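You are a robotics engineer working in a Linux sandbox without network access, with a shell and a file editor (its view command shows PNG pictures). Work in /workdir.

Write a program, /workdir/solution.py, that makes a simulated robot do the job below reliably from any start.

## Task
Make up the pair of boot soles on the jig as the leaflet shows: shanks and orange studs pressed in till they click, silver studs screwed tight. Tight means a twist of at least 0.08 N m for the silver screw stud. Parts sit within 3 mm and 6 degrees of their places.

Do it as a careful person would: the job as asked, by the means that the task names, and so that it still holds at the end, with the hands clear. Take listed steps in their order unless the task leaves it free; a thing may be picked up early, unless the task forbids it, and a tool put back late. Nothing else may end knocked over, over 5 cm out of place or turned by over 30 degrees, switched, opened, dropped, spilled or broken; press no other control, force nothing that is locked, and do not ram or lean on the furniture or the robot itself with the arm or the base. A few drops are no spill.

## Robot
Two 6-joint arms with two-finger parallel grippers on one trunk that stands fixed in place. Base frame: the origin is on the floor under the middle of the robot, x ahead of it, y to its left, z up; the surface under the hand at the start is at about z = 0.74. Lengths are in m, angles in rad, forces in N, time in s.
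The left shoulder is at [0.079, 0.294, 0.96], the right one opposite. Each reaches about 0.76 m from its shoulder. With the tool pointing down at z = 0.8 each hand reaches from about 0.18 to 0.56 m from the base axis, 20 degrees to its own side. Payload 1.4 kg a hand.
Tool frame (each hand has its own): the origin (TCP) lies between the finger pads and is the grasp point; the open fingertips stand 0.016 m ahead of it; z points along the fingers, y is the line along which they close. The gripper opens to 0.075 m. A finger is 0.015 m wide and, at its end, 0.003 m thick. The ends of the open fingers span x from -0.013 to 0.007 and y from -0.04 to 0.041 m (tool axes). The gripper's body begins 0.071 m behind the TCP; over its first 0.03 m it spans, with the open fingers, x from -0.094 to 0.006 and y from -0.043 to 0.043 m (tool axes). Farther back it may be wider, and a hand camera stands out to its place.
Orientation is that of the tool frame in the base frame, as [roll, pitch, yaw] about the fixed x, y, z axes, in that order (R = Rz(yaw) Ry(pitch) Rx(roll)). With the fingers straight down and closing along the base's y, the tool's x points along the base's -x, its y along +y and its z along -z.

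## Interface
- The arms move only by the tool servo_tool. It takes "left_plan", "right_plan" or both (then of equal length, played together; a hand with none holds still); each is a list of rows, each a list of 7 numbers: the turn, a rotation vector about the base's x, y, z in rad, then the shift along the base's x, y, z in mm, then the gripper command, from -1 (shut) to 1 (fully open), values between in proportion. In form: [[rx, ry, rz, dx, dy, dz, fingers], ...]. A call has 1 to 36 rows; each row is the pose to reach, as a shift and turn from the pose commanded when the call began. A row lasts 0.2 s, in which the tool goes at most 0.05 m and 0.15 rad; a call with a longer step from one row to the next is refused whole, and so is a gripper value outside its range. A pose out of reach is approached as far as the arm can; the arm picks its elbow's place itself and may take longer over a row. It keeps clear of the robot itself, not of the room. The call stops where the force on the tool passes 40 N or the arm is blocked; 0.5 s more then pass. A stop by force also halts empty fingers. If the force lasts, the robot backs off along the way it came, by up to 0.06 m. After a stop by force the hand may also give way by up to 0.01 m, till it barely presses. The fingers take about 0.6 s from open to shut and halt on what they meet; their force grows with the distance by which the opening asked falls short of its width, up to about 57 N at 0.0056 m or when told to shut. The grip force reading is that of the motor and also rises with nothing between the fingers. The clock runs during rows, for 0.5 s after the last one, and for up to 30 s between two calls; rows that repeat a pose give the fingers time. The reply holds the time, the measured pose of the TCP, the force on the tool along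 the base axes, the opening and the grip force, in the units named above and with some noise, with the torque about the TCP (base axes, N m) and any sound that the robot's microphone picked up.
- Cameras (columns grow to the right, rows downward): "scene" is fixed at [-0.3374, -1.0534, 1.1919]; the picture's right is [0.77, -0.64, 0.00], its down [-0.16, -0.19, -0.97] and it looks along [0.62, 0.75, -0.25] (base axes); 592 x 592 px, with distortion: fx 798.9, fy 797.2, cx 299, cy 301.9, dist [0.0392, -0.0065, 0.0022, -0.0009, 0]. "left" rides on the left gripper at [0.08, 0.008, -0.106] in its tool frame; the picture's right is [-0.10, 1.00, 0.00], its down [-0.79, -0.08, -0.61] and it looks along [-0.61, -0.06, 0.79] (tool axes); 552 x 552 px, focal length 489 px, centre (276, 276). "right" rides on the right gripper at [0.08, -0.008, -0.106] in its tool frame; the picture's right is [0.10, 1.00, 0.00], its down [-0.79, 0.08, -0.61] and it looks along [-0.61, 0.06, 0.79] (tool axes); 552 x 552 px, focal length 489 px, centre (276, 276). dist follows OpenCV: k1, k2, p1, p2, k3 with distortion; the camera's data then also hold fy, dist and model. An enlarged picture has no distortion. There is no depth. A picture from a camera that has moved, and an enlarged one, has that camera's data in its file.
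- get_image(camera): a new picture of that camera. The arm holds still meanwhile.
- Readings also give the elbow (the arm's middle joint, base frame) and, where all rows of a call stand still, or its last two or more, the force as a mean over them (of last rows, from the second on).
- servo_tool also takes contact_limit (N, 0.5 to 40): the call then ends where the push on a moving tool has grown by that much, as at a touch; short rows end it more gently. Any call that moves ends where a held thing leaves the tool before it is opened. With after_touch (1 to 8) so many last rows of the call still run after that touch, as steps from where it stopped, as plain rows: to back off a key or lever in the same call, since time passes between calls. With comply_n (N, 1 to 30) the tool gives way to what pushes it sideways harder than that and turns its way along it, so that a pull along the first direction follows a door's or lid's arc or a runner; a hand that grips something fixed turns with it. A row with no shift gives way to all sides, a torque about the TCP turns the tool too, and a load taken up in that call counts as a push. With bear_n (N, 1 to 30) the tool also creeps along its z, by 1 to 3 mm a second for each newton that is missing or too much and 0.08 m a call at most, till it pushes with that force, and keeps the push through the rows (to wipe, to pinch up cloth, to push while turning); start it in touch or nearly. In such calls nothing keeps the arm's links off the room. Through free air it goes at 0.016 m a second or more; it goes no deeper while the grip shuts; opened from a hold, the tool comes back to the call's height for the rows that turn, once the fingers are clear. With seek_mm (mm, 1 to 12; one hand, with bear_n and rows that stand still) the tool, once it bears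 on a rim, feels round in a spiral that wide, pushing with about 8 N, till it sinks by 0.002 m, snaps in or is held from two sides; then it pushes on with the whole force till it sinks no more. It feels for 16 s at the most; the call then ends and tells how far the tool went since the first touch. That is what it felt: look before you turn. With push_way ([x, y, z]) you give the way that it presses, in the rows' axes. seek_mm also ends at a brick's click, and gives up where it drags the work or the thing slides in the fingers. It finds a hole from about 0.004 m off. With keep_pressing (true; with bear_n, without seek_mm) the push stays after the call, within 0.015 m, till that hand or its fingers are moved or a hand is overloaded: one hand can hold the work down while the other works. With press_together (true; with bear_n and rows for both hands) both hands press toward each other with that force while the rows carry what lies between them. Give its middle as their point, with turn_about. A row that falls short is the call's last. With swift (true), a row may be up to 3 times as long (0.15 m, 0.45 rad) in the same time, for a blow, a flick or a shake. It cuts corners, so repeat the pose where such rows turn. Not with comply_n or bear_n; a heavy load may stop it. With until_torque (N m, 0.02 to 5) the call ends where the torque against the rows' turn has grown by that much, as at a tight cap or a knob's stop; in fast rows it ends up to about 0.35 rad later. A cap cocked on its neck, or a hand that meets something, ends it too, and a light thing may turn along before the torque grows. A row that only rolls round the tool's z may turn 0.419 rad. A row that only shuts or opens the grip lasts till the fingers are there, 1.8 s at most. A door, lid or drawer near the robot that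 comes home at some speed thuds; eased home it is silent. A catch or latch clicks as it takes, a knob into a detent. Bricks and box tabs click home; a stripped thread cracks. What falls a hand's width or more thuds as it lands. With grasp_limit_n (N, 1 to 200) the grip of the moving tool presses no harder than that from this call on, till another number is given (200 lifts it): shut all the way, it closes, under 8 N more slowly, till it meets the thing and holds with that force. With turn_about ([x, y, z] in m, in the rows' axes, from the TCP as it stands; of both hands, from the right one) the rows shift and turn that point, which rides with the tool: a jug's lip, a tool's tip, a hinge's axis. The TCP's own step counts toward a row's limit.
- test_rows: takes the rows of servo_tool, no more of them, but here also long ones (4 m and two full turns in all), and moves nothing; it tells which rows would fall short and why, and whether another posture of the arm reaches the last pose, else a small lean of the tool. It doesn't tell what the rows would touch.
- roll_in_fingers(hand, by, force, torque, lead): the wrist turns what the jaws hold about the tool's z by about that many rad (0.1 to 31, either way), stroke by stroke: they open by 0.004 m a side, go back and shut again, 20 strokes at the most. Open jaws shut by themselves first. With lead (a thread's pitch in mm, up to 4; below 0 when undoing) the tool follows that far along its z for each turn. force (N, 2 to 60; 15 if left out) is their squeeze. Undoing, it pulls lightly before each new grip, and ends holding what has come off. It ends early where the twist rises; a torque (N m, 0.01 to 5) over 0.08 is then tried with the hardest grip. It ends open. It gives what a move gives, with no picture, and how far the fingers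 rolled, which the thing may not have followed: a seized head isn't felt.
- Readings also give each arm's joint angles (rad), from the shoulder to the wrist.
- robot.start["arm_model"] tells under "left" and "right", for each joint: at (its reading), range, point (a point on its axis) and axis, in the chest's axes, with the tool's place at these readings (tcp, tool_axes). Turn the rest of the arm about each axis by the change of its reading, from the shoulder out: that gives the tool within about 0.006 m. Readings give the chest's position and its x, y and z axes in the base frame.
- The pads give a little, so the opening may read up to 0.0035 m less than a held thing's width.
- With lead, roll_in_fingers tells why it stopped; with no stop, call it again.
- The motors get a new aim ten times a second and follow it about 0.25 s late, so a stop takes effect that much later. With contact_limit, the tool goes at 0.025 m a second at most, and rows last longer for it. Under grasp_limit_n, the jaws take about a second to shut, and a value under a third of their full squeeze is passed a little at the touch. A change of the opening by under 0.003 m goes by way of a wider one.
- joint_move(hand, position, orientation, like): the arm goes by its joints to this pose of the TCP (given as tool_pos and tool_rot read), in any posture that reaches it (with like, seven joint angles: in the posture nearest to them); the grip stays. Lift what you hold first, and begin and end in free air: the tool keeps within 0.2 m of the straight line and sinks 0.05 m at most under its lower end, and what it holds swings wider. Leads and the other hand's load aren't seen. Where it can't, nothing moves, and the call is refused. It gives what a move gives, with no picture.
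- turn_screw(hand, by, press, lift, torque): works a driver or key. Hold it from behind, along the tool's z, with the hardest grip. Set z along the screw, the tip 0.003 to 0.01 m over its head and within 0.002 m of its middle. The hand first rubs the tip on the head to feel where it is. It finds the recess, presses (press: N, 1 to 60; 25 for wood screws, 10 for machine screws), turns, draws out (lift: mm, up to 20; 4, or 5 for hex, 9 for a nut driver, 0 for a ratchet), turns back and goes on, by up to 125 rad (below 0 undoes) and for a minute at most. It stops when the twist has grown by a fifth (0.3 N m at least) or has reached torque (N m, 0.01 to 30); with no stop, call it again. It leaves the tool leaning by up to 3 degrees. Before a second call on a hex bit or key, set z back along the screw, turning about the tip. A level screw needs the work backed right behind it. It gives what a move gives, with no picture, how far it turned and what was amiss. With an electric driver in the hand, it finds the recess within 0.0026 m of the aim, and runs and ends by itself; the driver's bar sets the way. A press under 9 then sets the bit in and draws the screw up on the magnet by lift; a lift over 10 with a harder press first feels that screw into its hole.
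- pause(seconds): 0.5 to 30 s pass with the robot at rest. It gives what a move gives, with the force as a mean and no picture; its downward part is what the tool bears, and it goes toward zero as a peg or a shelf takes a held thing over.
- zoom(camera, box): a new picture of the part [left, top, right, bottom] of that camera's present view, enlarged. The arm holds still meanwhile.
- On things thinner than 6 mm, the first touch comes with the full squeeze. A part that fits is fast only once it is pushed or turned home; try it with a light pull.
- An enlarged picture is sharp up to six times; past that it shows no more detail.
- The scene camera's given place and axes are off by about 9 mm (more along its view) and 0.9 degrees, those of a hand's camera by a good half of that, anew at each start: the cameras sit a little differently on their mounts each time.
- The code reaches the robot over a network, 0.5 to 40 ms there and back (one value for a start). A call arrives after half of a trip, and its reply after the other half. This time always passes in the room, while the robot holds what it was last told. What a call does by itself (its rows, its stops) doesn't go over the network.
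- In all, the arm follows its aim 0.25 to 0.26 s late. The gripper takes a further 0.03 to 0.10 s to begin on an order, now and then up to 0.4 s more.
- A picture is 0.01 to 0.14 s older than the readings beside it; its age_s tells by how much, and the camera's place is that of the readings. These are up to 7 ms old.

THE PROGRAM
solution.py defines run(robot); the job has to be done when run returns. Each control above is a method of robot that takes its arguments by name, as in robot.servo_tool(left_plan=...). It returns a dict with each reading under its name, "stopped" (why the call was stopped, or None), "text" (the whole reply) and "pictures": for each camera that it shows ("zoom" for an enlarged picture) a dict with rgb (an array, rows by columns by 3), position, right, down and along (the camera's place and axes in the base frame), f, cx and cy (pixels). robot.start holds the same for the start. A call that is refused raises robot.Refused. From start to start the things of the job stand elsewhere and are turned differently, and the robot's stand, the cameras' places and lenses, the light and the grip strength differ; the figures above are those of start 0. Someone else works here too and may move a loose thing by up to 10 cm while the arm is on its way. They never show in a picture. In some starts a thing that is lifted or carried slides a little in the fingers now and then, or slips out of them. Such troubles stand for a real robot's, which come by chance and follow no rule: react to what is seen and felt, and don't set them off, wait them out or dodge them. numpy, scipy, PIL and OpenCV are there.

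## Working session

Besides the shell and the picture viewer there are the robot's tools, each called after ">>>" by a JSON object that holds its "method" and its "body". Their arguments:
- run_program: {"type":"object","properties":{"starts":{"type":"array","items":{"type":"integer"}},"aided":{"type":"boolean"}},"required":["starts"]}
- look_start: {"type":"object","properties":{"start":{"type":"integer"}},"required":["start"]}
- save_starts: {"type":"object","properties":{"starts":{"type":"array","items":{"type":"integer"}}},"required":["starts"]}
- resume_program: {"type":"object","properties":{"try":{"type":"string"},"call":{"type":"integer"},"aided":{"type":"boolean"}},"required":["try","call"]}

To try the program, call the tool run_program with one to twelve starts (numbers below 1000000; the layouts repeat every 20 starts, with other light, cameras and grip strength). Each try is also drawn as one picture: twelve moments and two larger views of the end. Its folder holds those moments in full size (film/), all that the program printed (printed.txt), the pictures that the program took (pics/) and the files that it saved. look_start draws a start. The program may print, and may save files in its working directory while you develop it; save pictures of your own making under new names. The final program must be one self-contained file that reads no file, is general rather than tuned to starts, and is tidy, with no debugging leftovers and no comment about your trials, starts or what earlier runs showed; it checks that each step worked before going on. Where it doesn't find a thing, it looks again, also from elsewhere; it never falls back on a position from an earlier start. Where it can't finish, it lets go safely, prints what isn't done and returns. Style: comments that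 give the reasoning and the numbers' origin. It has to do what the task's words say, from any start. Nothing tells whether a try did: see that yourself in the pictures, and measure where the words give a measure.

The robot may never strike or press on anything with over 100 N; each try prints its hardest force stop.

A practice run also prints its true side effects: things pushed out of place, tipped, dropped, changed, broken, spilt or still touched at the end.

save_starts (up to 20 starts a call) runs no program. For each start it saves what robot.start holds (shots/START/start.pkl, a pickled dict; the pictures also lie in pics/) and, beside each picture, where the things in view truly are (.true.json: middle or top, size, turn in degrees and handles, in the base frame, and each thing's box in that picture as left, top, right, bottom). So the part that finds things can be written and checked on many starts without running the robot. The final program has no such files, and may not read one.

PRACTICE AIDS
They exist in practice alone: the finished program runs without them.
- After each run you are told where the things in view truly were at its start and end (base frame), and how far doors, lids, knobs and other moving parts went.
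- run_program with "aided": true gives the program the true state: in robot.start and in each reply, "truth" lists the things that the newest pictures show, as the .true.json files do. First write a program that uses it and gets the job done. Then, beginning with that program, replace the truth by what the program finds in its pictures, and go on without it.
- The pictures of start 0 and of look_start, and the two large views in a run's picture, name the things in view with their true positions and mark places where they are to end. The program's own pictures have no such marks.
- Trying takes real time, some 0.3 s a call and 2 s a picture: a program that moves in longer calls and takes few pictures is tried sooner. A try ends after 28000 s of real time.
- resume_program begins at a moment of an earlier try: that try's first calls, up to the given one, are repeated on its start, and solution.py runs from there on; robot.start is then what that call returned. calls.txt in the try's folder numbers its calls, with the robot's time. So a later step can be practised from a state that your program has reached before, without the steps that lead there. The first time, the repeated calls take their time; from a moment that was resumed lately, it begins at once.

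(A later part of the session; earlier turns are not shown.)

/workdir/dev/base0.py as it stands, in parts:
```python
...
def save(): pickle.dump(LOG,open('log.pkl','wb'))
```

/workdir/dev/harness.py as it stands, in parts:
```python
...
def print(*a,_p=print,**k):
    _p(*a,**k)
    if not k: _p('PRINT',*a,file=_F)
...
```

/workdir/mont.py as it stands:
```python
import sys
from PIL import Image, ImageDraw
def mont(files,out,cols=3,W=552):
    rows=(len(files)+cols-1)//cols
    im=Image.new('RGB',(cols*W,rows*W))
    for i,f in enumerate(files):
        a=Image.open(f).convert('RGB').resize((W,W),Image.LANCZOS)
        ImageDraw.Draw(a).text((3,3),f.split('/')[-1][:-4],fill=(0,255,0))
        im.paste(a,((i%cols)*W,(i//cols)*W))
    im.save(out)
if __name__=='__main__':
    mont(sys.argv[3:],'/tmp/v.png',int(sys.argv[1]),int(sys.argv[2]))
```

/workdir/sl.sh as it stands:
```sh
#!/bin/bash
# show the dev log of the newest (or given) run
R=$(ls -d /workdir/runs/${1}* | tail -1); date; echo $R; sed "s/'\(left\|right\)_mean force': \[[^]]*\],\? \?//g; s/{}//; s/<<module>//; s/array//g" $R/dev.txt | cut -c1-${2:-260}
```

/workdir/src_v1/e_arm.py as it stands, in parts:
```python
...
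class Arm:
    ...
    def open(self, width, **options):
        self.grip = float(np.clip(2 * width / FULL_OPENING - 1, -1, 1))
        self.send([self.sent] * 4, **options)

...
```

```bash
cd /workdir && cat runs/027_start8/printed.txt; ./sl.sh 027_start8 215 | grep -v "TEXT\|fit \| pic \|LAND\|land<" | cut -c1-215 | awk '/===== 14/{p=1} !p' | grep "=====\|MISS\|press_in\|push\|PRINT\|PROUD\|take"| cut -c1-190; ./sl.sh 027_start8 215 | awk '/===== 14/{p=1} p' | grep -v "TEXT\|fit see_j\| pic \|LAND\|land<" | cut -c1-215
```

```text
===== 10 right orange stud 05:26:47
#278 t=478.8  right go<take<once  (16, ([206.9, 83.5, -150.2])) -> [497.1 -283.4 790.0] F [-1.6, -0.1, 1.2] M [0.0, 0.02, 0.05] w 0.0327 0.0   2.8s
#281 t=482.4  right press<take<once  (3, ([-8.8, -1.1, -9.1])) -> [503.9 -274.9 765.0] F [-0.1, -0.3, 0.7] M [0.02, -0.01, 0.02] w 0.0327 0.1   1.5s
#284 t=486.4  right jaws<take<once  (3, ([0.0, 0.0, 0.0])) -> [507.0 -275.6 767.1] F [-1.8, 0.3, 0.5] M [-0.02, 0.0, 0.0] w 0.0137 56.0   1.7s
   MISS orange stud [[-2.0, -2.2, 7.0]] lean [0.7 -0.3 -0.2] held [10.3 -0.2 16.9] tilt 47.9
   MISS orange stud [[-0.8, 0.4, 1.0]] lean [0.4 0.3 -0.7] held [9.6 0.1 18.1] tilt 46.9
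#294 t=502.4  right press<push<push_held  (4, ([-14.5, -6.9, -24.9])) -> [651.8 -12.8 778.3] F [2.1, 0.3, 3.1] M [0.02, 0.03, 0.03] w 0.0137 55.6  {'heard': 'snap'} 5.3s
#295 t=504.1  right press<push<push_held  (6, ([23.8, 11.4, 42.3])) -> [653.0 -12.3 780.0] F [1.1, -0.1, -0.1] M [0.07, -0.05, 0.0] w 0.0137 55.9   8.6s
#296 t=505.4  right jaws<let_go<press_in  (3, ([0.0, 0.0, 0.0])) -> [653.2 -12.6 780.0] F [1.9, 1.0, -0.2] M [-0.04, -0.03, -0.01] w 0.0276 0.0   3.3s
===== 11 right orange stud 05:27:51
#297 t=506.6  right go<take<once  (3, ([-2.2, -3.7, 17.4])) -> [652.9 -16.1 797.8] F [-4.5, -1.4, -0.1] M [0.05, -0.08, -0.08] w 0.0276 0.1   1.1s
#298 t=510.7  right go<take<once  (17, ([-153.6, -313.8, -9.8])) -> [496.6 -328.0 793.7] F [-1.3, 0.5, 1.1] M [-0.01, 0.04, 0.05] w 0.0326 0.0   3.5s
#301 t=514.2  right press<take<once  (3, ([-8.9, 0.2, -8.6])) -> [503.9 -320.9 768.1] F [-0.9, 0.0, 1.5] M [0.09, -0.01, 0.02] w 0.0326 0.0   2.0s
#304 t=518.2  right jaws<take<once  (3, ([0.0, 0.0, 0.0])) -> [506.6 -320.2 770.1] F [0.4, -0.1, 0.1] M [0.02, 0.02, 0.0] w 0.0135 56.2   1.7s
   MISS orange stud [[-2.6, -3.5, 6.7]] lean [-0.5 0.2 -0.1] held [9.3 0.1 18.1] tilt 41.7
   MISS orange stud [[-1.2, -0.2, 1.2]] lean [-0.7 0.8 -0.2] held [8.7 -0.1 18.5] tilt 41.5
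#320 t=543.1  right press<push<push_held  (4, ([-14.0, -5.7, -22.6])) -> [652.0 -53.9 778.6] F [2.5, 0.0, 4.7] M [-0.05, 0.09, 0.0] w 0.0135 55.9  {'heard': 'snap'} 6.6s
#321 t=544.8  right press<push<push_held  (6, ([22.9, 9.3, 38.2])) -> [653.0 -53.7 780.0] F [0.2, 0.2, 0.0] M [0.0, 0.04, 0.0] w 0.0135 55.8   7.8s
#322 t=546.1  right jaws<let_go<press_in  (3, ([0.0, 0.0, 0.0])) -> [652.8 -53.3 780.1] F [0.1, 0.1, -1.3] M [-0.03, 0.0, -0.01] w 0.0265 0.0   2.8s
===== 12 right orange stud 05:29:13
#323 t=547.5  right go<take<once  (3, ([-2.5, -3.3, 17.8])) -> [651.5 -55.8 797.8] F [10.5, 4.8, -1.1] M [-0.03, 0.04, -0.03] w 0.0265 0.1   1.3s
#324 t=551.1  right go<take<once  (15, ([-107.4, -226.8, -10.7])) -> [541.4 -282.2 793.3] F [-0.8, 0.6, 0.3] M [-0.03, 0.02, 0.03] w 0.0322 0.1   3.3s
#327 t=554.7  right press<take<once  (3, ([-9.0, -0.1, -9.5])) -> [550.9 -273.2 767.3] F [0.3, -0.3, 2.3] M [-0.04, 0.03, -0.01] w 0.0322 0.0   1.9s
#330 t=558.7  right jaws<take<once  (3, ([0.0, 0.0, 0.0])) -> [553.2 -273.3 769.3] F [-0.5, -0.4, 0.4] M [0.04, 0.02, 0.04] w 0.0134 56.3   1.3s
   MISS orange stud [[-3.0, -3.9, 6.8]] lean [0.2 0.2 -0.2] held [9.3 -0.0 18.4] tilt 37.4
   MISS orange stud [[-0.4, -0.0, 0.2]] lean [-1.2 0.1 -0.3] held [8.6 -0.0 18.6] tilt 37.0
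#340 t=574.5  right press<push<push_held  (4, ([8.0, 4.2, 14.2])) -> [608.8 -7.1 781.1] F [-0.3, -0.2, -1.2] M [0.09, -0.01, 0.06] w 0.0134 56.3   3.5s
#341 t=575.9  right jaws<let_go<press_in  (3, ([0.0, 0.0, 0.0])) -> [608.9 -7.1 781.2] F [0.6, -0.2, -0.2] M [-0.02, -0.02, 0.03] w 0.0273 0.0   1.4s
===== 13 right orange stud 05:30:09
#342 t=577.2  right go<take<once  (3, ([-2.2, -3.4, 16.7])) -> [607.0 -9.2 798.1] F [-0.8, -0.7, -0.3] M [0.04, 0.0, -0.01] w 0.0273 0.1   1.0s
#343 t=581.2  right go<take<once  (17, ([-64.3, -320.0, -10.7])) -> [541.2 -328.7 794.5] F [-1.8, 0.5, -0.4] M [0.02, 0.0, 0.0] w 0.0325 0.0   3.0s
#346 t=584.8  right press<take<once  (3, ([-8.1, 0.0, -8.7])) -> [549.1 -321.3 768.7] F [-1.4, -0.9, 2.0] M [0.06, -0.04, 0.02] w 0.0325 0.1   1.6s
#349 t=588.8  right jaws<take<once  (3, ([0.0, 0.0, 0.0])) -> [552.5 -321.0 770.4] F [-2.1, -0.5, 1.1] M [-0.01, 0.01, 0.01] w 0.0134 55.7   1.7s
   MISS orange stud [[-1.9, -2.4, 7.0]] lean [0.3 0.2 -0.2] held [6.6 -0.1 19.3] tilt 31.7
   MISS orange stud [[4.3, 0.6, 6.6]] lean [-0.6 0.1 0.0] held [6.0 -0.1 20.1] tilt 32.6
   MISS orange stud [[4.8, 3.8, 6.4]] lean [-0.1 -0.2 0.2] held [6.1 -0.1 20.1] tilt 33.6
   MISS orange stud [[-1.1, -0.2, 1.5]] lean [-0.4 0.1 0.0] held [5.9 -0.1 20.0] tilt 33.8
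#371 t=621.5  right press<push<push_held  (4, ([-12.5, -5.3, -18.2])) -> [606.5 -67.2 778.6] F [1.1, 0.6, 2.2] M [-0.03, 0.07, -0.02] w 0.0134 56.0  {'heard': 'snap'} 7.4s
#372 t=623.0  right press<push<push_held  (5, ([20.5, 8.6, 30.8])) -> [607.3 -67.2 780.0] F [-0.4, -0.1, -2.2] M [-0.03, 0.03, 0.07] w 0.0134 56.3   7.1s
#373 t=624.1  right jaws<let_go<press_in  (3, ([0.0, 0.0, 0.0])) -> [606.6 -67.5 779.9] F [-0.9, -0.1, -1.1] M [0.02, -0.02, -0.01] w 0.0274 0.0   1.9s
===== 14 right silver stud 05:32:01
#374 t=625.4  right go<take<once  (3, ([-2.3, -2.7, 17.3])) -> [603.5 -69.7 796.0] F [-7.8, -3.5, -0.6] M [0.03, -0.08, 0.03] w 0.0274 0.1   1.5s
#375 t=629.0  right go<take<once  (15, ([-150.2, -212.6, -8.9])) -> [453.4 -281.6 794.9] F [-1.3, 0.1, 0.0] M [0.03, 0.04, 0.04] w 0.0324 0.0   4.4s
   fit see share 0.79 n 104 x [-0.2 -0.5 0.3 0.1 -0.1 -0.1 -0.3 0.5 0.0 0.1] doubt [0.6 0.1 0.7 0.3 0.3 1.1] T [469.9 -267.5 752.8] [0.1 -0.1 0.4]
#378 t=632.5  right press<take<once  (3, ([-3.9, -0.6, -4.7])) -> [461.5 -274.3 769.6] F [-1.1, 0.4, 0.8] M [0.05, 0.0, 0.03] w 0.0324 0.0   1.2s
   PRESS (2,)  moved [-0.9 -0.2 -3.4] [0.0 0.1 -0.0]
   fit see share 0.66 n 92 x [-0.5 -0.2 0.1 0.0 -0.1 0.5 -0.0 0.3 0.2 0.3] doubt [0.2 0.1 0.2 0.3 0.3 1.1] T [469.4 -267.7 752.7] [0.1 -0.1 0.8]
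#381 t=636.5  right jaws<take<once  (3, ([0.0, 0.0, 0.0])) -> [463.5 -273.9 771.9] F [-1.4, -0.3, 0.5] M [-0.01, 0.03, -0.01] w 0.0141 55.7   1.9s
#382 t=643.9  right go<enter<once  (33, ([3.6, 243.7, 31.2])) -> [466.3 -32.5 803.5] F [-1.5, -0.8, -0.3] M [-0.04, -0.01, -0.01] w 0.0141 55.7   12.1s
   fit measure share 0.76 n 53 x [0.5 -0.1 0.9 0.8 -0.3 -0.4 -0.0 0.1 0.0 0.1] doubt [0.6 0.3 0.6 1.2 1.0 1.3] T [465.9 -23.3 782.3] [0.1 0.4 124.8]
#385 t=647.6  right press<enter<once  (3, ([-3.4, -2.1, -7.1])) -> [469.3 -25.7 788.9] F [-0.5, -0.2, 2.7] M [0.04, 0.01, 0.03] w 0.014 55.8   3.9s
   PRESS (2,)  moved [-0.9 0.6 -2.5] [0.1 0.3 -0.1]
   fit measure share 0.74 n 52 x [-0.2 -0.1 0.3 0.1 -0.6 -0.4 -0.0 0.0 0.0 0.2] doubt [0.6 0.2 0.6 1.2 1.0 1.2] T [468.9 -16.4 767.8] [1.1 -0.6 124.8]
   MISS silver stud [[-2.0, -3.5, 7.9]] lean [0.4 0.6 -0.3] held [2.3 -0.1 19.5] tilt 13.4
   fit measure share 0.70 n 49 x [-0.6 -0.1 0.6 -0.3 0.1 -0.1 0.1 0.0 0.0 0.1] doubt [0.6 0.2 0.7 1.1 1.0 1.2] T [469.5 -12.4 768.7] [0.1 -1.1 125.1]
   fit measure share 0.76 n 55 x [-0.7 0.0 0.8 0.2 -0.3 -0.4 0.1 0.1 0.0 0.2] doubt [0.6 0.2 0.7 1.1 1.0 1.2] T [469.6 -10.7 770.5] [1.0 -0.4 124.5]
   fit measure share 0.80 n 56 x [-0.7 -0.2 0.9 -0.5 -0.3 -0.2 0.1 0.0 0.0 0.2] doubt [0.6 0.2 0.7 1.2 1.0 1.2] T [468.6 -11.6 769.6] [0.7 -0.9 124.6]
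   fit measure share 0.81 n 57 x [-0.8 -0.1 0.9 -0.2 -0.2 -0.3 0.1 0.1 0.0 0.2] doubt [0.6 0.2 0.7 1.2 1.0 1.2] T [468.8 -10.6 769.5] [0.5 -0.8 124.9]
#395 t=661.3  right press<enter<once  (11, ([-3.3, -2.0, -7.2])) -> [471.9 -19.8 790.1] F [6.8, 5.0, 3.1] M [0.0, 0.06, -0.03] w 0.014 56.3   11.5s
   PRESS (2,) {'stir': 1.5} moved [2.0 -1.5 -1.0] [0.1 -0.2 -0.4]
   fit measure share 0.83 n 59 x [-0.7 -0.0 0.8 0.2 -0.0 -0.3 0.1 0.0 0.0 0.2] doubt [0.6 0.2 0.7 1.2 1.0 1.2] T [471.2 -10.7 768.4] [0.5 -0.7 124.2]
   MISS silver stud [[2.6, 1.9, 7.3]] lean [0.4 0.0 -0.7] held [1.7 0.0 20.5] tilt 12.2
   fit measure share 0.79 n 57 x [-0.7 -0.1 0.8 0.2 -0.0 -0.3 0.1 0.1 0.0 0.2] doubt [0.6 0.2 0.7 1.1 1.0 1.2] T [470.8 -10.9 769.6] [0.1 -0.3 124.6]
   fit measure share 0.75 n 53 x [-0.7 -0.1 0.8 -0.5 -0.0 -0.1 0.1 0.0 0.0 0.2] doubt [0.6 0.2 0.7 1.2 1.0 1.2] T [468.7 -11.3 770.1] [-0.3 -0.7 124.8]
#401 t=669.5  right press<enter<once  (11, ([-3.4, -2.0, -7.2])) -> [469.6 -21.1 789.0] F [1.5, 0.0, 2.5] M [0.08, 0.07, 0.02] w 0.014 56.1   7.9s
   PRESS (2,) {'stir': 1.5} moved [-0.3 -1.0 -2.9] [-0.2 0.1 -0.2]
   fit measure share 0.76 n 55 x [-0.6 -0.2 0.7 0.1 -0.5 0.0 0.0 0.0 0.0 0.3] doubt [0.6 0.2 0.7 1.1 1.0 1.2] T [469.0 -12.1 767.0] [0.3 -0.6 124.7]
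   MISS silver stud [[0.4, -0.5, 6.3]] lean [0.3 0.1 -0.3] held [1.7 -0.1 20.5] tilt 11.4
#403 t=677.8  right start_thread<once<persist {'until_torque': 0.15} (24, ([0.5, 4.4, 0.8])) -> [467.4 -16.5 787.0] F [-7.9, -5.0, 2.0] M [-0.09, -0.05, 0.06] w 0.014 56.2   28.2s
#404 t=678.9  right press<start_thread<once  (3, ([3.0, 2.1, 7.2])) -> [468.0 -16.1 787.7] F [-1.9, -0.6, 0.5] M [-0.1, 0.0, 0.04] w 0.014 56.0   5.0s
   PRESS (-2,)  moved [0.7 -0.0 0.7] [-0.0 -0.2 0.1]
   fit measure share 0.76 n 55 x [-0.9 -0.0 1.1 0.4 0.1 0.6 0.1 0.1 0.0 0.2] doubt [0.6 0.2 0.7 1.1 1.0 1.2] T [468.4 -10.7 766.9] [0.1 -0.3 -53.9]
   MISS silver stud [[-0.1, 0.2, 5.7]] lean [0.2 0.2 -178.6] held [1.6 -0.0 20.4] tilt 11.4
   PROUD 5.4
PULL 0.6897159326495483 5.388190164492095
#406 t=680.2  right press<start_thread<once  (3, ([-3.0, -2.1, -7.2])) -> [467.1 -15.5 787.6] F [-0.4, -0.4, 0.6] M [-0.06, 0.09, 0.06] w 0.014 55.6   6.1s
   PRESS (0,)  moved [-0.4 1.0 -0.1] [0.0 -0.1 0.0]
#407 t=683.3  right screw_in<run {'swift': True} (11, ([1.9, -4.6, 0.3])) -> [470.2 -21.4 784.6] F [4.2, 2.4, -0.3] M [-0.07, -0.02, -0.03] w 0.0259 0.1   7.0s
#408 t=685.0  right jaws<screw_in<run  (3, ([0.0, 0.0, 0.0])) -> [470.1 -21.3 784.4] F [-0.5, 0.2, 0.5] M [-0.02, -0.02, -0.03] w 0.0142 29.2   5.0s
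#409 t=688.0  right screw_in<run {'until_torque': 0.15, 'swift': True} (8, ([-2.3, 4.6, 1.3])) -> [466.7 -16.0 783.4] F [0.1, -0.1, -1.8] M [0.05, 0.09, 0.07] w 0.0142 29.4   13.5s
#410 t=691.1  right screw_in<run {'swift': True} (11, ([1.9, -4.6, 0.3])) -> [470.0 -21.4 786.5] F [-1.4, -1.1, 0.8] M [0.02, -0.05, 0.01] w 0.0262 0.1   6.0s
#411 t=692.8  right jaws<screw_in<run  (3, ([0.0, 0.0, 0.0])) -> [469.8 -21.5 786.4] F [-1.0, -0.7, -0.1] M [0.01, -0.02, 0.02] w 0.0136 28.4   4.9s
#412 t=695.7  right screw_in<run {'until_torque': 0.15, 'swift': True} (8, ([-2.1, 4.5, -0.2])) -> [467.3 -16.7 785.1] F [-3.9, -3.7, -0.3] M [0.06, 0.05, 0.05] w 0.0136 27.6   15.0s
#413 t=698.8  right screw_in<run {'swift': True} (11, ([1.9, -4.6, 0.3])) -> [469.2 -20.7 787.6] F [-1.4, -0.7, 0.1] M [-0.01, -0.03, -0.01] w 0.0258 0.0   6.7s
#414 t=700.5  right jaws<screw_in<run  (3, ([0.0, 0.0, 0.0])) -> [469.4 -20.8 787.6] F [1.9, 0.8, 1.6] M [-0.05, 0.01, -0.02] w 0.014 29.3   6.3s
#415 t=703.4  right screw_in<run {'until_torque': 0.15, 'swift': True} (8, ([-1.6, 4.1, -1.1])) -> [467.4 -15.4 787.0] F [7.1, 4.7, 0.3] M [-0.02, 0.16, 0.05] w 0.014 22.6   14.3s
#416 t=706.5  right screw_in<run {'swift': True} (11, ([1.9, -4.6, 0.3])) -> [470.1 -22.1 786.4] F [-0.4, -0.3, 0.9] M [-0.02, 0.01, 0.04] w 0.0262 0.1   6.8s
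#417 t=707.7  right jaws<screw_in<run  (3, ([0.0, 0.0, 0.0])) -> [470.1 -21.8 786.3] F [-1.5, -0.9, -0.4] M [0.01, -0.01, 0.03] w 0.014 26.5   4.1s
#418 t=710.6  right screw_in<run {'until_torque': 0.15, 'swift': True} (8, ([-2.2, 5.0, -0.7])) -> [466.7 -16.2 784.5] F [-7.8, -5.2, 0.4] M [0.12, -0.07, 0.11] w 0.014 25.6   14.8s
#419 t=713.5  right screw_in<run {'swift': True} (11, ([1.9, -4.6, 0.3])) -> [470.2 -23.0 785.9] F [-1.6, -1.4, -0.1] M [-0.01, -0.06, -0.05] w 0.0262 0.0   5.6s
#420 t=714.8  right jaws<screw_in<run  (3, ([0.0, 0.0, 0.0])) -> [470.5 -22.0 786.1] F [0.2, -0.5, 0.9] M [-0.01, 0.06, -0.01] w 0.0141 28.4   2.9s
#421 t=717.7  right screw_in<run {'until_torque': 0.15, 'swift': True} (8, ([-2.3, 5.5, -0.7])) -> [467.5 -15.1 785.1] F [5.2, 3.9, 0.5] M [-0.06, 0.11, 0.07] w 0.0141 28.6   10.1s
#422 t=720.8  right screw_in<run {'swift': True} (11, ([1.9, -4.6, 0.3])) -> [469.0 -21.1 785.2] F [2.2, 0.5, 1.4] M [-0.01, 0.01, 0.0] w 0.026 0.0   6.8s
#423 t=722.5  right jaws<screw_in<run  (3, ([0.0, 0.0, 0.0])) -> [469.4 -20.8 785.4] F [1.2, 0.2, 1.4] M [0.01, 0.06, 0.01] w 0.0144 28.5   4.2s
#424 t=725.4  right screw_in<run {'until_torque': 0.15, 'swift': True} (8, ([-1.5, 4.4, -0.6])) -> [468.3 -16.6 784.7] F [5.4, 3.5, 1.0] M [-0.02, 0.01, 0.1] w 0.0144 28.0   12.1s
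#425 t=728.5  right screw_in<run {'swift': True} (11, ([1.9, -4.6, 0.3])) -> [469.4 -21.8 784.9] F [-1.1, -1.8, 0.8] M [0.01, -0.04, -0.01] w 0.0262 0.1   5.2s
#426 t=730.2  right jaws<screw_in<run  (3, ([0.0, 0.0, 0.0])) -> [469.6 -21.4 783.8] F [-0.7, -0.7, 0.3] M [0.0, 0.02, 0.0] w 0.0143 27.2   3.8s
#427 t=733.1  right screw_in<run {'until_torque': 0.15, 'swift': True} (8, ([-1.8, 4.8, -0.7])) -> [468.3 -16.5 783.2] F [7.3, 5.1, -0.1] M [-0.13, 0.13, 0.04] w 0.0143 27.0   10.0s
#428 t=736.3  right screw_in<run {'swift': True} (11, ([1.9, -4.6, 0.3])) -> [469.1 -21.4 783.1] F [-7.3, -5.3, 0.5] M [0.04, 0.0, -0.1] w 0.0258 0.0   5.9s
#429 t=738.0  right jaws<screw_in<run  (3, ([0.0, 0.0, 0.0])) -> [469.5 -20.6 783.7] F [1.3, 1.6, 0.1] M [-0.04, 0.12, -0.03] w 0.0142 28.5   4.1s
#430 t=741.1  right screw_in<run {'until_torque': 0.15, 'swift': True} (8, ([-1.6, 4.6, 0.1])) -> [467.5 -17.2 782.0] F [-8.1, -6.2, -0.3] M [0.06, 0.01, 0.0] w 0.0142 28.4   14.2s
#431 t=744.2  right screw_in<run {'swift': True} (11, ([1.9, -4.6, 0.3])) -> [470.5 -19.9 785.8] F [-1.8, -1.4, 0.2] M [-0.03, -0.01, -0.01] w 0.0262 0.1   7.4s
#432 t=745.9  right jaws<screw_in<run  (3, ([0.0, 0.0, 0.0])) -> [469.7 -20.2 785.8] F [-1.4, -1.1, 0.7] M [0.04, -0.08, -0.01] w 0.0138 26.8   5.1s
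#433 t=749.0  right screw_in<run {'until_torque': 0.15, 'swift': True} (8, ([-2.4, 3.7, -1.9])) -> [468.3 -17.9 784.0] F [-7.7, -4.8, 0.8] M [0.02, -0.07, 0.02] w 0.0138 27.0   16.0s
#434 t=752.7  right screw_in<run {'swift': True} (11, ([1.9, -4.6, 0.3])) -> [468.5 -20.6 782.9] F [4.6, 3.8, 0.8] M [-0.03, 0.08, -0.05] w 0.0263 0.1   12.2s
#435 t=754.4  right jaws<screw_in<run  (3, ([0.0, 0.0, 0.0])) -> [468.8 -20.8 783.0] F [-0.9, -1.1, 0.6] M [0.06, -0.02, 0.02] w 0.014 22.4   5.0s
#436 t=760.6  right screw_in<run {'until_torque': 0.15, 'swift': False} (24, ([-1.2, 4.1, -0.4])) -> [466.7 -17.0 781.5] F [-8.1, -7.2, -0.1] M [0.13, -0.11, 0.09] w 0.014 21.9   34.5s
#437 t=763.7  right screw_in<run {'swift': True} (11, ([1.9, -4.6, 0.3])) -> [469.5 -21.1 781.9] F [7.2, 4.9, -1.0] M [-0.02, 0.06, 0.07] w 0.026 0.1   9.0s
#438 t=765.4  right jaws<screw_in<run  (3, ([0.0, 0.0, 0.0])) -> [469.4 -21.7 780.9] F [0.0, 0.0, 0.3] M [-0.01, 0.05, 0.02] w 0.0145 27.7   6.3s
#439 t=774.6  right screw_in<run {'until_torque': 0.15, 'swift': False} (24, ([-1.8, 4.4, -0.1])) -> [467.0 -15.6 779.9] F [0.8, -0.5, 0.0] M [0.11, -0.02, -0.15] w 0.0141 27.4 stopped in row 24 (right hand): the to
#440 t=775.8  right tighten<screw_in<run  (3, ([-0.1, 0.0, 0.0])) -> [467.2 -15.9 779.9] F [0.1, -0.1, -0.5] M [0.08, 0.01, 0.04] w 0.0141 27.5   4.0s
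#441 t=776.9  right tighten<screw_in<run  (3, ([-0.1, 0.0, 0.0])) -> [467.0 -15.7 780.0] F [-1.0, -2.3, -0.2] M [0.1, -0.05, 0.17] w 0.0141 28.3   3.6s
#442 t=778.0  right tighten<screw_in<run  (3, ([-0.1, 0.0, 0.0])) -> [467.3 -16.0 780.0] F [0.8, 0.6, 0.4] M [0.06, -0.03, 0.22] w 0.0141 27.5   3.6s
#443 t=779.1  right tighten<screw_in<run  (3, ([-0.1, 0.0, 0.0])) -> [467.2 -15.6 780.0] F [0.9, 0.3, -0.2] M [0.07, -0.03, 0.18] w 0.0141 27.8   3.7s
#444 t=780.2  right tighten<screw_in<run  (3, ([-0.1, 0.0, 0.0])) -> [467.4 -15.9 780.0] F [1.9, 0.8, 0.6] M [0.02, 0.09, 0.22] w 0.0141 27.3   4.0s
#445 t=783.4  right screw_in<run {'swift': True} (11, ([2.8, -5.7, 0.6])) -> [469.9 -21.7 783.3] F [-7.2, -5.3, 1.2] M [0.07, -0.04, -0.03] w 0.0258 0.1   7.3s
#446 t=785.0  right jaws<screw_in<run  (3, ([0.0, 0.0, 0.0])) -> [470.4 -21.7 782.7] F [0.8, -1.2, 0.4] M [0.0, -0.05, -0.01] w 0.0142 28.5   4.7s
#447 t=786.0  right screw_in<run {'until_torque': 0.15, 'swift': False} (24, ([-2.1, 4.7, -1.1])) -> [470.9 -22.9 782.8] F [-0.2, 0.3, 0.1] M [-0.02, -0.05, 0.01] w 0.0142 28.6 stopped in row 3 (right hand): the tor
#448 t=787.1  right tighten<screw_in<run  (3, ([-0.2, -0.0, 0.0])) -> [470.8 -22.7 782.7] F [-0.4, -1.0, -0.1] M [-0.04, 0.04, 0.21] w 0.0142 29.1   3.8s
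#449 t=788.2  right tighten<screw_in<run  (3, ([-0.2, -0.0, 0.0])) -> [471.9 -23.5 783.3] F [8.2, 4.7, -0.4] M [-0.01, 0.12, 0.4] w 0.0142 28.8   4.6s
#450 t=789.1  right tighten<screw_in<run  (2, ([1.4, -0.5, 0.5])) -> [470.8 -22.8 783.2] F [-2.8, -1.2, -1.8] M [0.02, -0.01, 0.11] w 0.0142 28.7   3.7s
   fit measure share 0.74 n 52 x [-0.6 -0.1 1.3 -0.0 0.3 -0.0 0.1 0.1 0.0 0.2] doubt [0.6 0.3 0.7 1.3 1.0 1.3] T [470.5 -14.0 761.9] [-0.7 -0.0 121.6]
   MISS silver stud [[0.1, -0.8, 0.4]] lean [-0.5 -0.5 -2.9] held [1.3 0.0 20.2] tilt 10.9
   PROUD -0.5
#452 t=790.6  right jaws<let_go<screw_in  (3, ([0.0, 0.0, 0.0])) -> [471.0 -23.0 783.0] F [-0.1, 0.0, 0.4] M [0.01, 0.03, 0.06] w 0.0273 0.0   2.6s
CHECKPOINT silver stud 452
```

```bash
cd /workdir && ./sl.sh 026_start8 250 | awk '/===== 8/{p=1} /===== 9/{p=0} p' | tail -22
```

```text
#247 t=427.4  left land<enter<press_in  (10, ([0.3, -0.5, 0.9])) -> [608.6 39.2 789.7] F [-2.7, 0.3, 0.6] M [0.0, -0.03, -0.01] w 0.0135 55.9   2.8s
   TEXT ['stops so far: 1']
   LAND lead [4.3 -1.6 3.5] [-0.6 -1.2 -0.0] off [-0.3 -0.2 -1.5] [0.2 0.2 0.1]
#248 pic 88 left ['see_work', 'enter'] 1.3s
   fit measure share 0.91 n 43 x [-0.2 0.1 0.1 0.2 0.0 -0.1 -0.2 0.2] doubt [0.9 0.1 0.5 0.9 1.2 1.5] T [610.2 37.5 767.2] [0.2 0.2 -25.3]
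   fit see_jig share 0.90 n 152 x [0.1 0.4 0.0 -0.0 -0.0 0.1 0.0 -0.1 -0.1 -0.4] doubt [0.2 0.1 0.1 0.1 0.1 0.1] T [508.3 12.3 751.2] [-0.1 0.0 0.4]
#249 t=430.4  left press<enter<press_in  (12, ([-7.6, 3.6, -13.2])) -> [607.3 39.7 783.7] F [-1.4, 0.5, -0.5] M [0.02, 0.02, 0.0] w 0.0135 55.8   7.4s
   TEXT ['stops so far: 1']
   PRESS (2,) {'stir': 1.5} moved [-1.4 -0.0 -6.0] [0.3 0.3 0.1]
#250 pic 89 left ['see_work', 'enter'] 0.9s
   fit measure share 0.97 n 33 x [0.1 0.1 0.0 0.2 -0.3 0.0 -0.2 0.0] doubt [1.0 0.2 0.5 1.4 1.3 1.5] T [609.1 38.1 761.1] [0.5 0.1 -25.2]
   fit see_jig share 0.91 n 132 x [-0.4 -0.0 -0.1 -0.0 0.1 -0.1 -0.0 -0.1 -0.2 -0.3] doubt [0.2 0.1 0.1 0.1 0.1 0.1] T [507.9 12.3 751.2] [-0.2 0.1 0.3]
   MISS orange stud [[-0.8, -0.2, 1.2]] lean [0.7 -0.1 0.2] held [5.8 0.1 19.9] tilt 32.1
#251 t=431.9  left press<press_in<once  (4, ([-11.8, 5.6, -19.0])) -> [607.2 39.7 781.6] F [-0.9, 1.0, 2.9] M [0.01, 0.01, 0.01] w 0.0135 56.5  {'heard': 'snap'} 4.7s
   TEXT ['heard: snap', 'stops so far: 1']
   PRESS (5,)  moved [-0.1 -0.0 -2.1] [0.2 0.1 0.1]
#252 t=433.4  left press<press_in<once  (5, ([19.3, -9.3, 32.1])) -> [608.3 39.5 783.1] F [2.3, -1.3, -0.2] M [0.09, 0.1, 0.05] w 0.0135 55.4   5.9s
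   TEXT ['stops so far: 1']
   PRESS (0,)  moved [1.1 0.3 1.5] [-0.1 -0.5 -0.0]
#253 t=434.8  left jaws<let_go<press_in  (3, ([0.0, 0.0, 0.0])) -> [607.2 39.3 782.2] F [0.1, 0.8, -1.1] M [-0.01, -0.03, -0.03] w 0.0267 0.0   2.0s
   TEXT ['stops so far: 1']
CHECKPOINT orange stud 253
```

```bash
cd /workdir && ./sl.sh 026_start8 250 | awk '/===== 9/{p=1} /===== 10/{p=0} p' | grep -v "stops so far: 1'\]" | tail -32; ls runs/027_start8/film | head -20; python3 mont.py 3 552 runs/026_start8/o09[4-6].jpg
```

```text
   fit measure share 0.64 n 27 x [-0.5 -0.1 0.2 -1.3 0.9 0.9 -0.1 0.1] doubt [2.2 0.2 1.4 1.2 2.3 5.7] T [607.8 99.9 767.2] [-1.1 0.9 -19.3]
   fit measure share 0.65 n 28 x [-0.0 0.0 0.0 -0.2 0.2 0.3 -0.1 0.1] doubt [1.9 0.2 1.2 1.2 2.1 4.3] T [607.8 99.9 767.2] [-1.3 1.2 -19.0]
   fit see_jig share 0.91 n 103 x [-0.7 -0.0 -0.0 0.0 -0.0 -0.1 0.0 -0.4 0.3 -0.2] doubt [0.3 0.2 0.3 0.2 0.2 0.1] T [507.7 12.0 751.1] [-0.1 0.0 0.3]
   MISS orange stud [[-2.4, 3.5, 6.8]] lean [-0.2 -0.0 0.1] held [4.6 -0.0 20.1] tilt 27.9
#268 t=459.6  left land<enter<press_in  (11, ([8.3, -7.3, 12.4])) -> [608.3 95.9 791.3] F [-2.6, 1.0, 0.6] M [0.01, 0.0, -0.07] w 0.0133 55.8   6.8s
   LAND lead [4.7 -0.4 3.6] [-0.2 -1.2 0.2] off [0.9 -1.0 0.7] [-0.4 -0.4 -0.1]
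#269 pic 94 left ['see_work', 'enter'] 0.9s
   fit measure share 0.77 n 33 x [-0.2 0.1 0.3 -0.1 0.8 0.0 -0.1 0.3] doubt [0.9 0.1 0.5 1.2 1.3 1.5] T [610.4 94.1 769.6] [-0.3 0.4 -20.4]
   fit see_jig share 0.93 n 117 x [0.6 0.4 0.0 0.1 -0.0 0.0 0.0 -0.2 0.3 -0.1] doubt [0.3 0.2 0.2 0.1 0.1 0.1] T [508.3 12.3 751.1] [0.0 -0.0 0.4]
#270 t=462.3  left land<enter<press_in  (10, ([-0.1, 1.1, -0.5])) -> [607.6 98.0 790.8] F [-1.6, 0.3, 0.1] M [0.02, 0.04, 0.0] w 0.0133 55.8   2.7s
   LAND lead [5.0 -0.6 3.5] [-0.3 -1.2 0.1] off [-0.5 0.3 0.3] [0.1 0.0 0.1]
#271 pic 95 left ['see_work', 'enter'] 1.0s
   fit measure share 0.72 n 31 x [-0.3 0.0 0.1 0.1 0.4 0.0 -0.0 0.2] doubt [0.9 0.1 0.5 1.1 1.3 1.5] T [609.8 96.4 769.1] [0.2 0.4 -20.1]
   fit measure share 0.67 n 28 x [-0.8 0.0 0.3 -0.6 2.5 0.9 -0.1 -0.0] doubt [1.9 0.2 1.1 1.3 2.6 5.7] T [609.3 96.6 769.3] [-0.1 2.6 -19.2]
   fit measure share 0.67 n 29 x [-0.1 -0.0 0.0 -0.1 0.5 0.4 -0.1 -0.1] doubt [1.7 0.2 0.9 1.2 2.4 4.4] T [609.2 96.6 769.3] [-0.1 3.1 -18.9]
   fit measure share 0.67 n 29 x [-0.8 0.0 0.3 -0.8 2.5 0.7 -0.1 0.0] doubt [1.9 0.2 1.1 1.3 2.5 5.7] T [609.3 96.6 769.3] [-0.3 2.7 -19.4]
   fit measure share 0.67 n 29 x [-0.1 -0.0 0.0 0.1 0.5 0.4 -0.1 -0.1] doubt [1.7 0.2 0.9 1.2 2.4 4.4] T [609.2 96.6 769.3] [-0.1 3.1 -19.1]
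   fit measure share 0.67 n 29 x [-0.8 0.0 0.3 -0.7 2.6 0.8 -0.1 -0.0] doubt [1.9 0.2 1.1 1.2 2.6 5.7] T [609.3 96.6 769.3] [-0.1 2.7 -19.3]
   fit measure share 0.67 n 29 x [-0.1 -0.0 0.0 -0.0 0.4 0.4 -0.1 -0.1] doubt [1.7 0.2 0.9 1.2 2.4 4.4] T [609.2 96.6 769.3] [-0.1 3.1 -19.0]
   fit see_jig share 0.90 n 110 x [0.0 0.1 -0.0 -0.0 -0.0 -0.0 0.0 -0.3 0.3 -0.1] doubt [0.3 0.2 0.2 0.1 0.1 0.1] T [508.4 12.4 751.1] [-0.0 -0.1 0.4]
#272 t=465.3  left press<enter<press_in  (11, ([-7.3, 2.7, -11.8])) -> [606.2 98.0 783.2] F [-1.1, -0.5, -0.2] M [-0.02, 0.0, -0.01] w 0.0133 56.5   7.9s
   PRESS (2,) {'stir': 1.5} moved [-1.3 -0.4 -7.6] [0.4 0.5 0.3]
#273 pic 96 left ['see_work', 'enter'] 0.9s
   fit measure share 1.00 n 30 x [0.0 0.0 0.1 0.3 -0.4 0.0 0.0 0.0] doubt [1.0 0.3 0.5 1.7 1.4 1.5] T [608.5 96.5 761.4] [0.8 0.5 -19.8]
   fit see_jig share 0.93 n 82 x [-0.3 0.0 -0.0 0.0 0.1 0.0 0.0 0.0 0.2 -0.3] doubt [0.3 0.2 0.2 0.1 0.1 0.1] T [508.0 12.4 751.1] [0.0 0.0 0.4]
   MISS orange stud [[-1.0, 0.0, 1.3]] lean [0.8 0.4 0.3] held [4.1 0.1 20.5] tilt 28.0
#274 t=466.8  left press<press_in<once  (4, ([-11.2, 4.0, -16.9])) -> [606.3 97.7 781.1] F [0.8, -0.5, 3.3] M [-0.04, 0.07, 0.03] w 0.0133 55.7  {'heard': 'snap'} 3.4s
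   PRESS (5,)  moved [0.2 -0.2 -2.1] [0.0 -0.0 0.0]
#275 t=468.3  left press<press_in<once  (5, ([18.5, -6.7, 28.7])) -> [607.3 98.0 782.5] F [1.2, -0.5, -0.5] M [-0.01, 0.07, -0.03] w 0.0133 56.1   4.7s
   PRESS (0,)  moved [0.8 0.6 1.4] [-0.0 -0.1 -0.1]
#276 t=469.6  left jaws<let_go<press_in  (3, ([0.0, 0.0, 0.0])) -> [607.3 97.9 782.6] F [2.7, -0.5, -0.4] M [0.01, 0.03, 0.01] w 0.0274 0.1   1.9s
CHECKPOINT orange stud 276
00_0s.png
01_43s.png
02_69s.png
03_107s.png
04_134s.png
05_196s.png
06_248s.png
07_343s.png
08_428s.png
09_593s.png
10_696s.png
11_791s.png
```

View /workdir/runs/027_start8/film.png

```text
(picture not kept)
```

```bash
cd /workdir && ls runs/026_start8 | grep -v "^[ov][0-9]\|^ck"; ls runs/027_start8 | grep -v "^[ov][0-9]\|^ck"; sed -n '270,280p' runs/026_start8/calls.txt | cut -c1-200;  sed -n '270,280p' runs/027_start8/calls.txt | cut -c1-200; python3 -c "
from PIL import Image
im=Image.open('runs/026_start8/film.png');print(im.size);im.crop((0,600,1280,1000)).resize((2048,640),Image.LANCZOS).save('/tmp/v.png')"
```

```text
calls.txt
dev.txt
film
film.png
moves.pkl
pics
printed.txt
solution.py
calls.txt
dev.txt
film
film.png
moves.pkl
pics
printed.txt
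solution.py
270 462.3 s servo_tool
271 462.3 s get_image
272 465.3 s servo_tool
273 465.3 s get_image
274 466.8 s servo_tool
275 468.3 s servo_tool
276 469.6 s servo_tool
277 474.5 s servo_tool
278 478.4 s servo_tool
279 478.4 s get_image
280 480.9 s servo_tool
270 462.6 s servo_tool
271 462.6 s get_image
272 465.7 s servo_tool
273 465.7 s get_image
274 467.1 s servo_tool
275 468.7 s servo_tool
276 470.0 s servo_tool
277 474.9 s servo_tool
278 478.8 s servo_tool
279 478.8 s get_image
280 481.3 s servo_tool
(1280, 1000)
```

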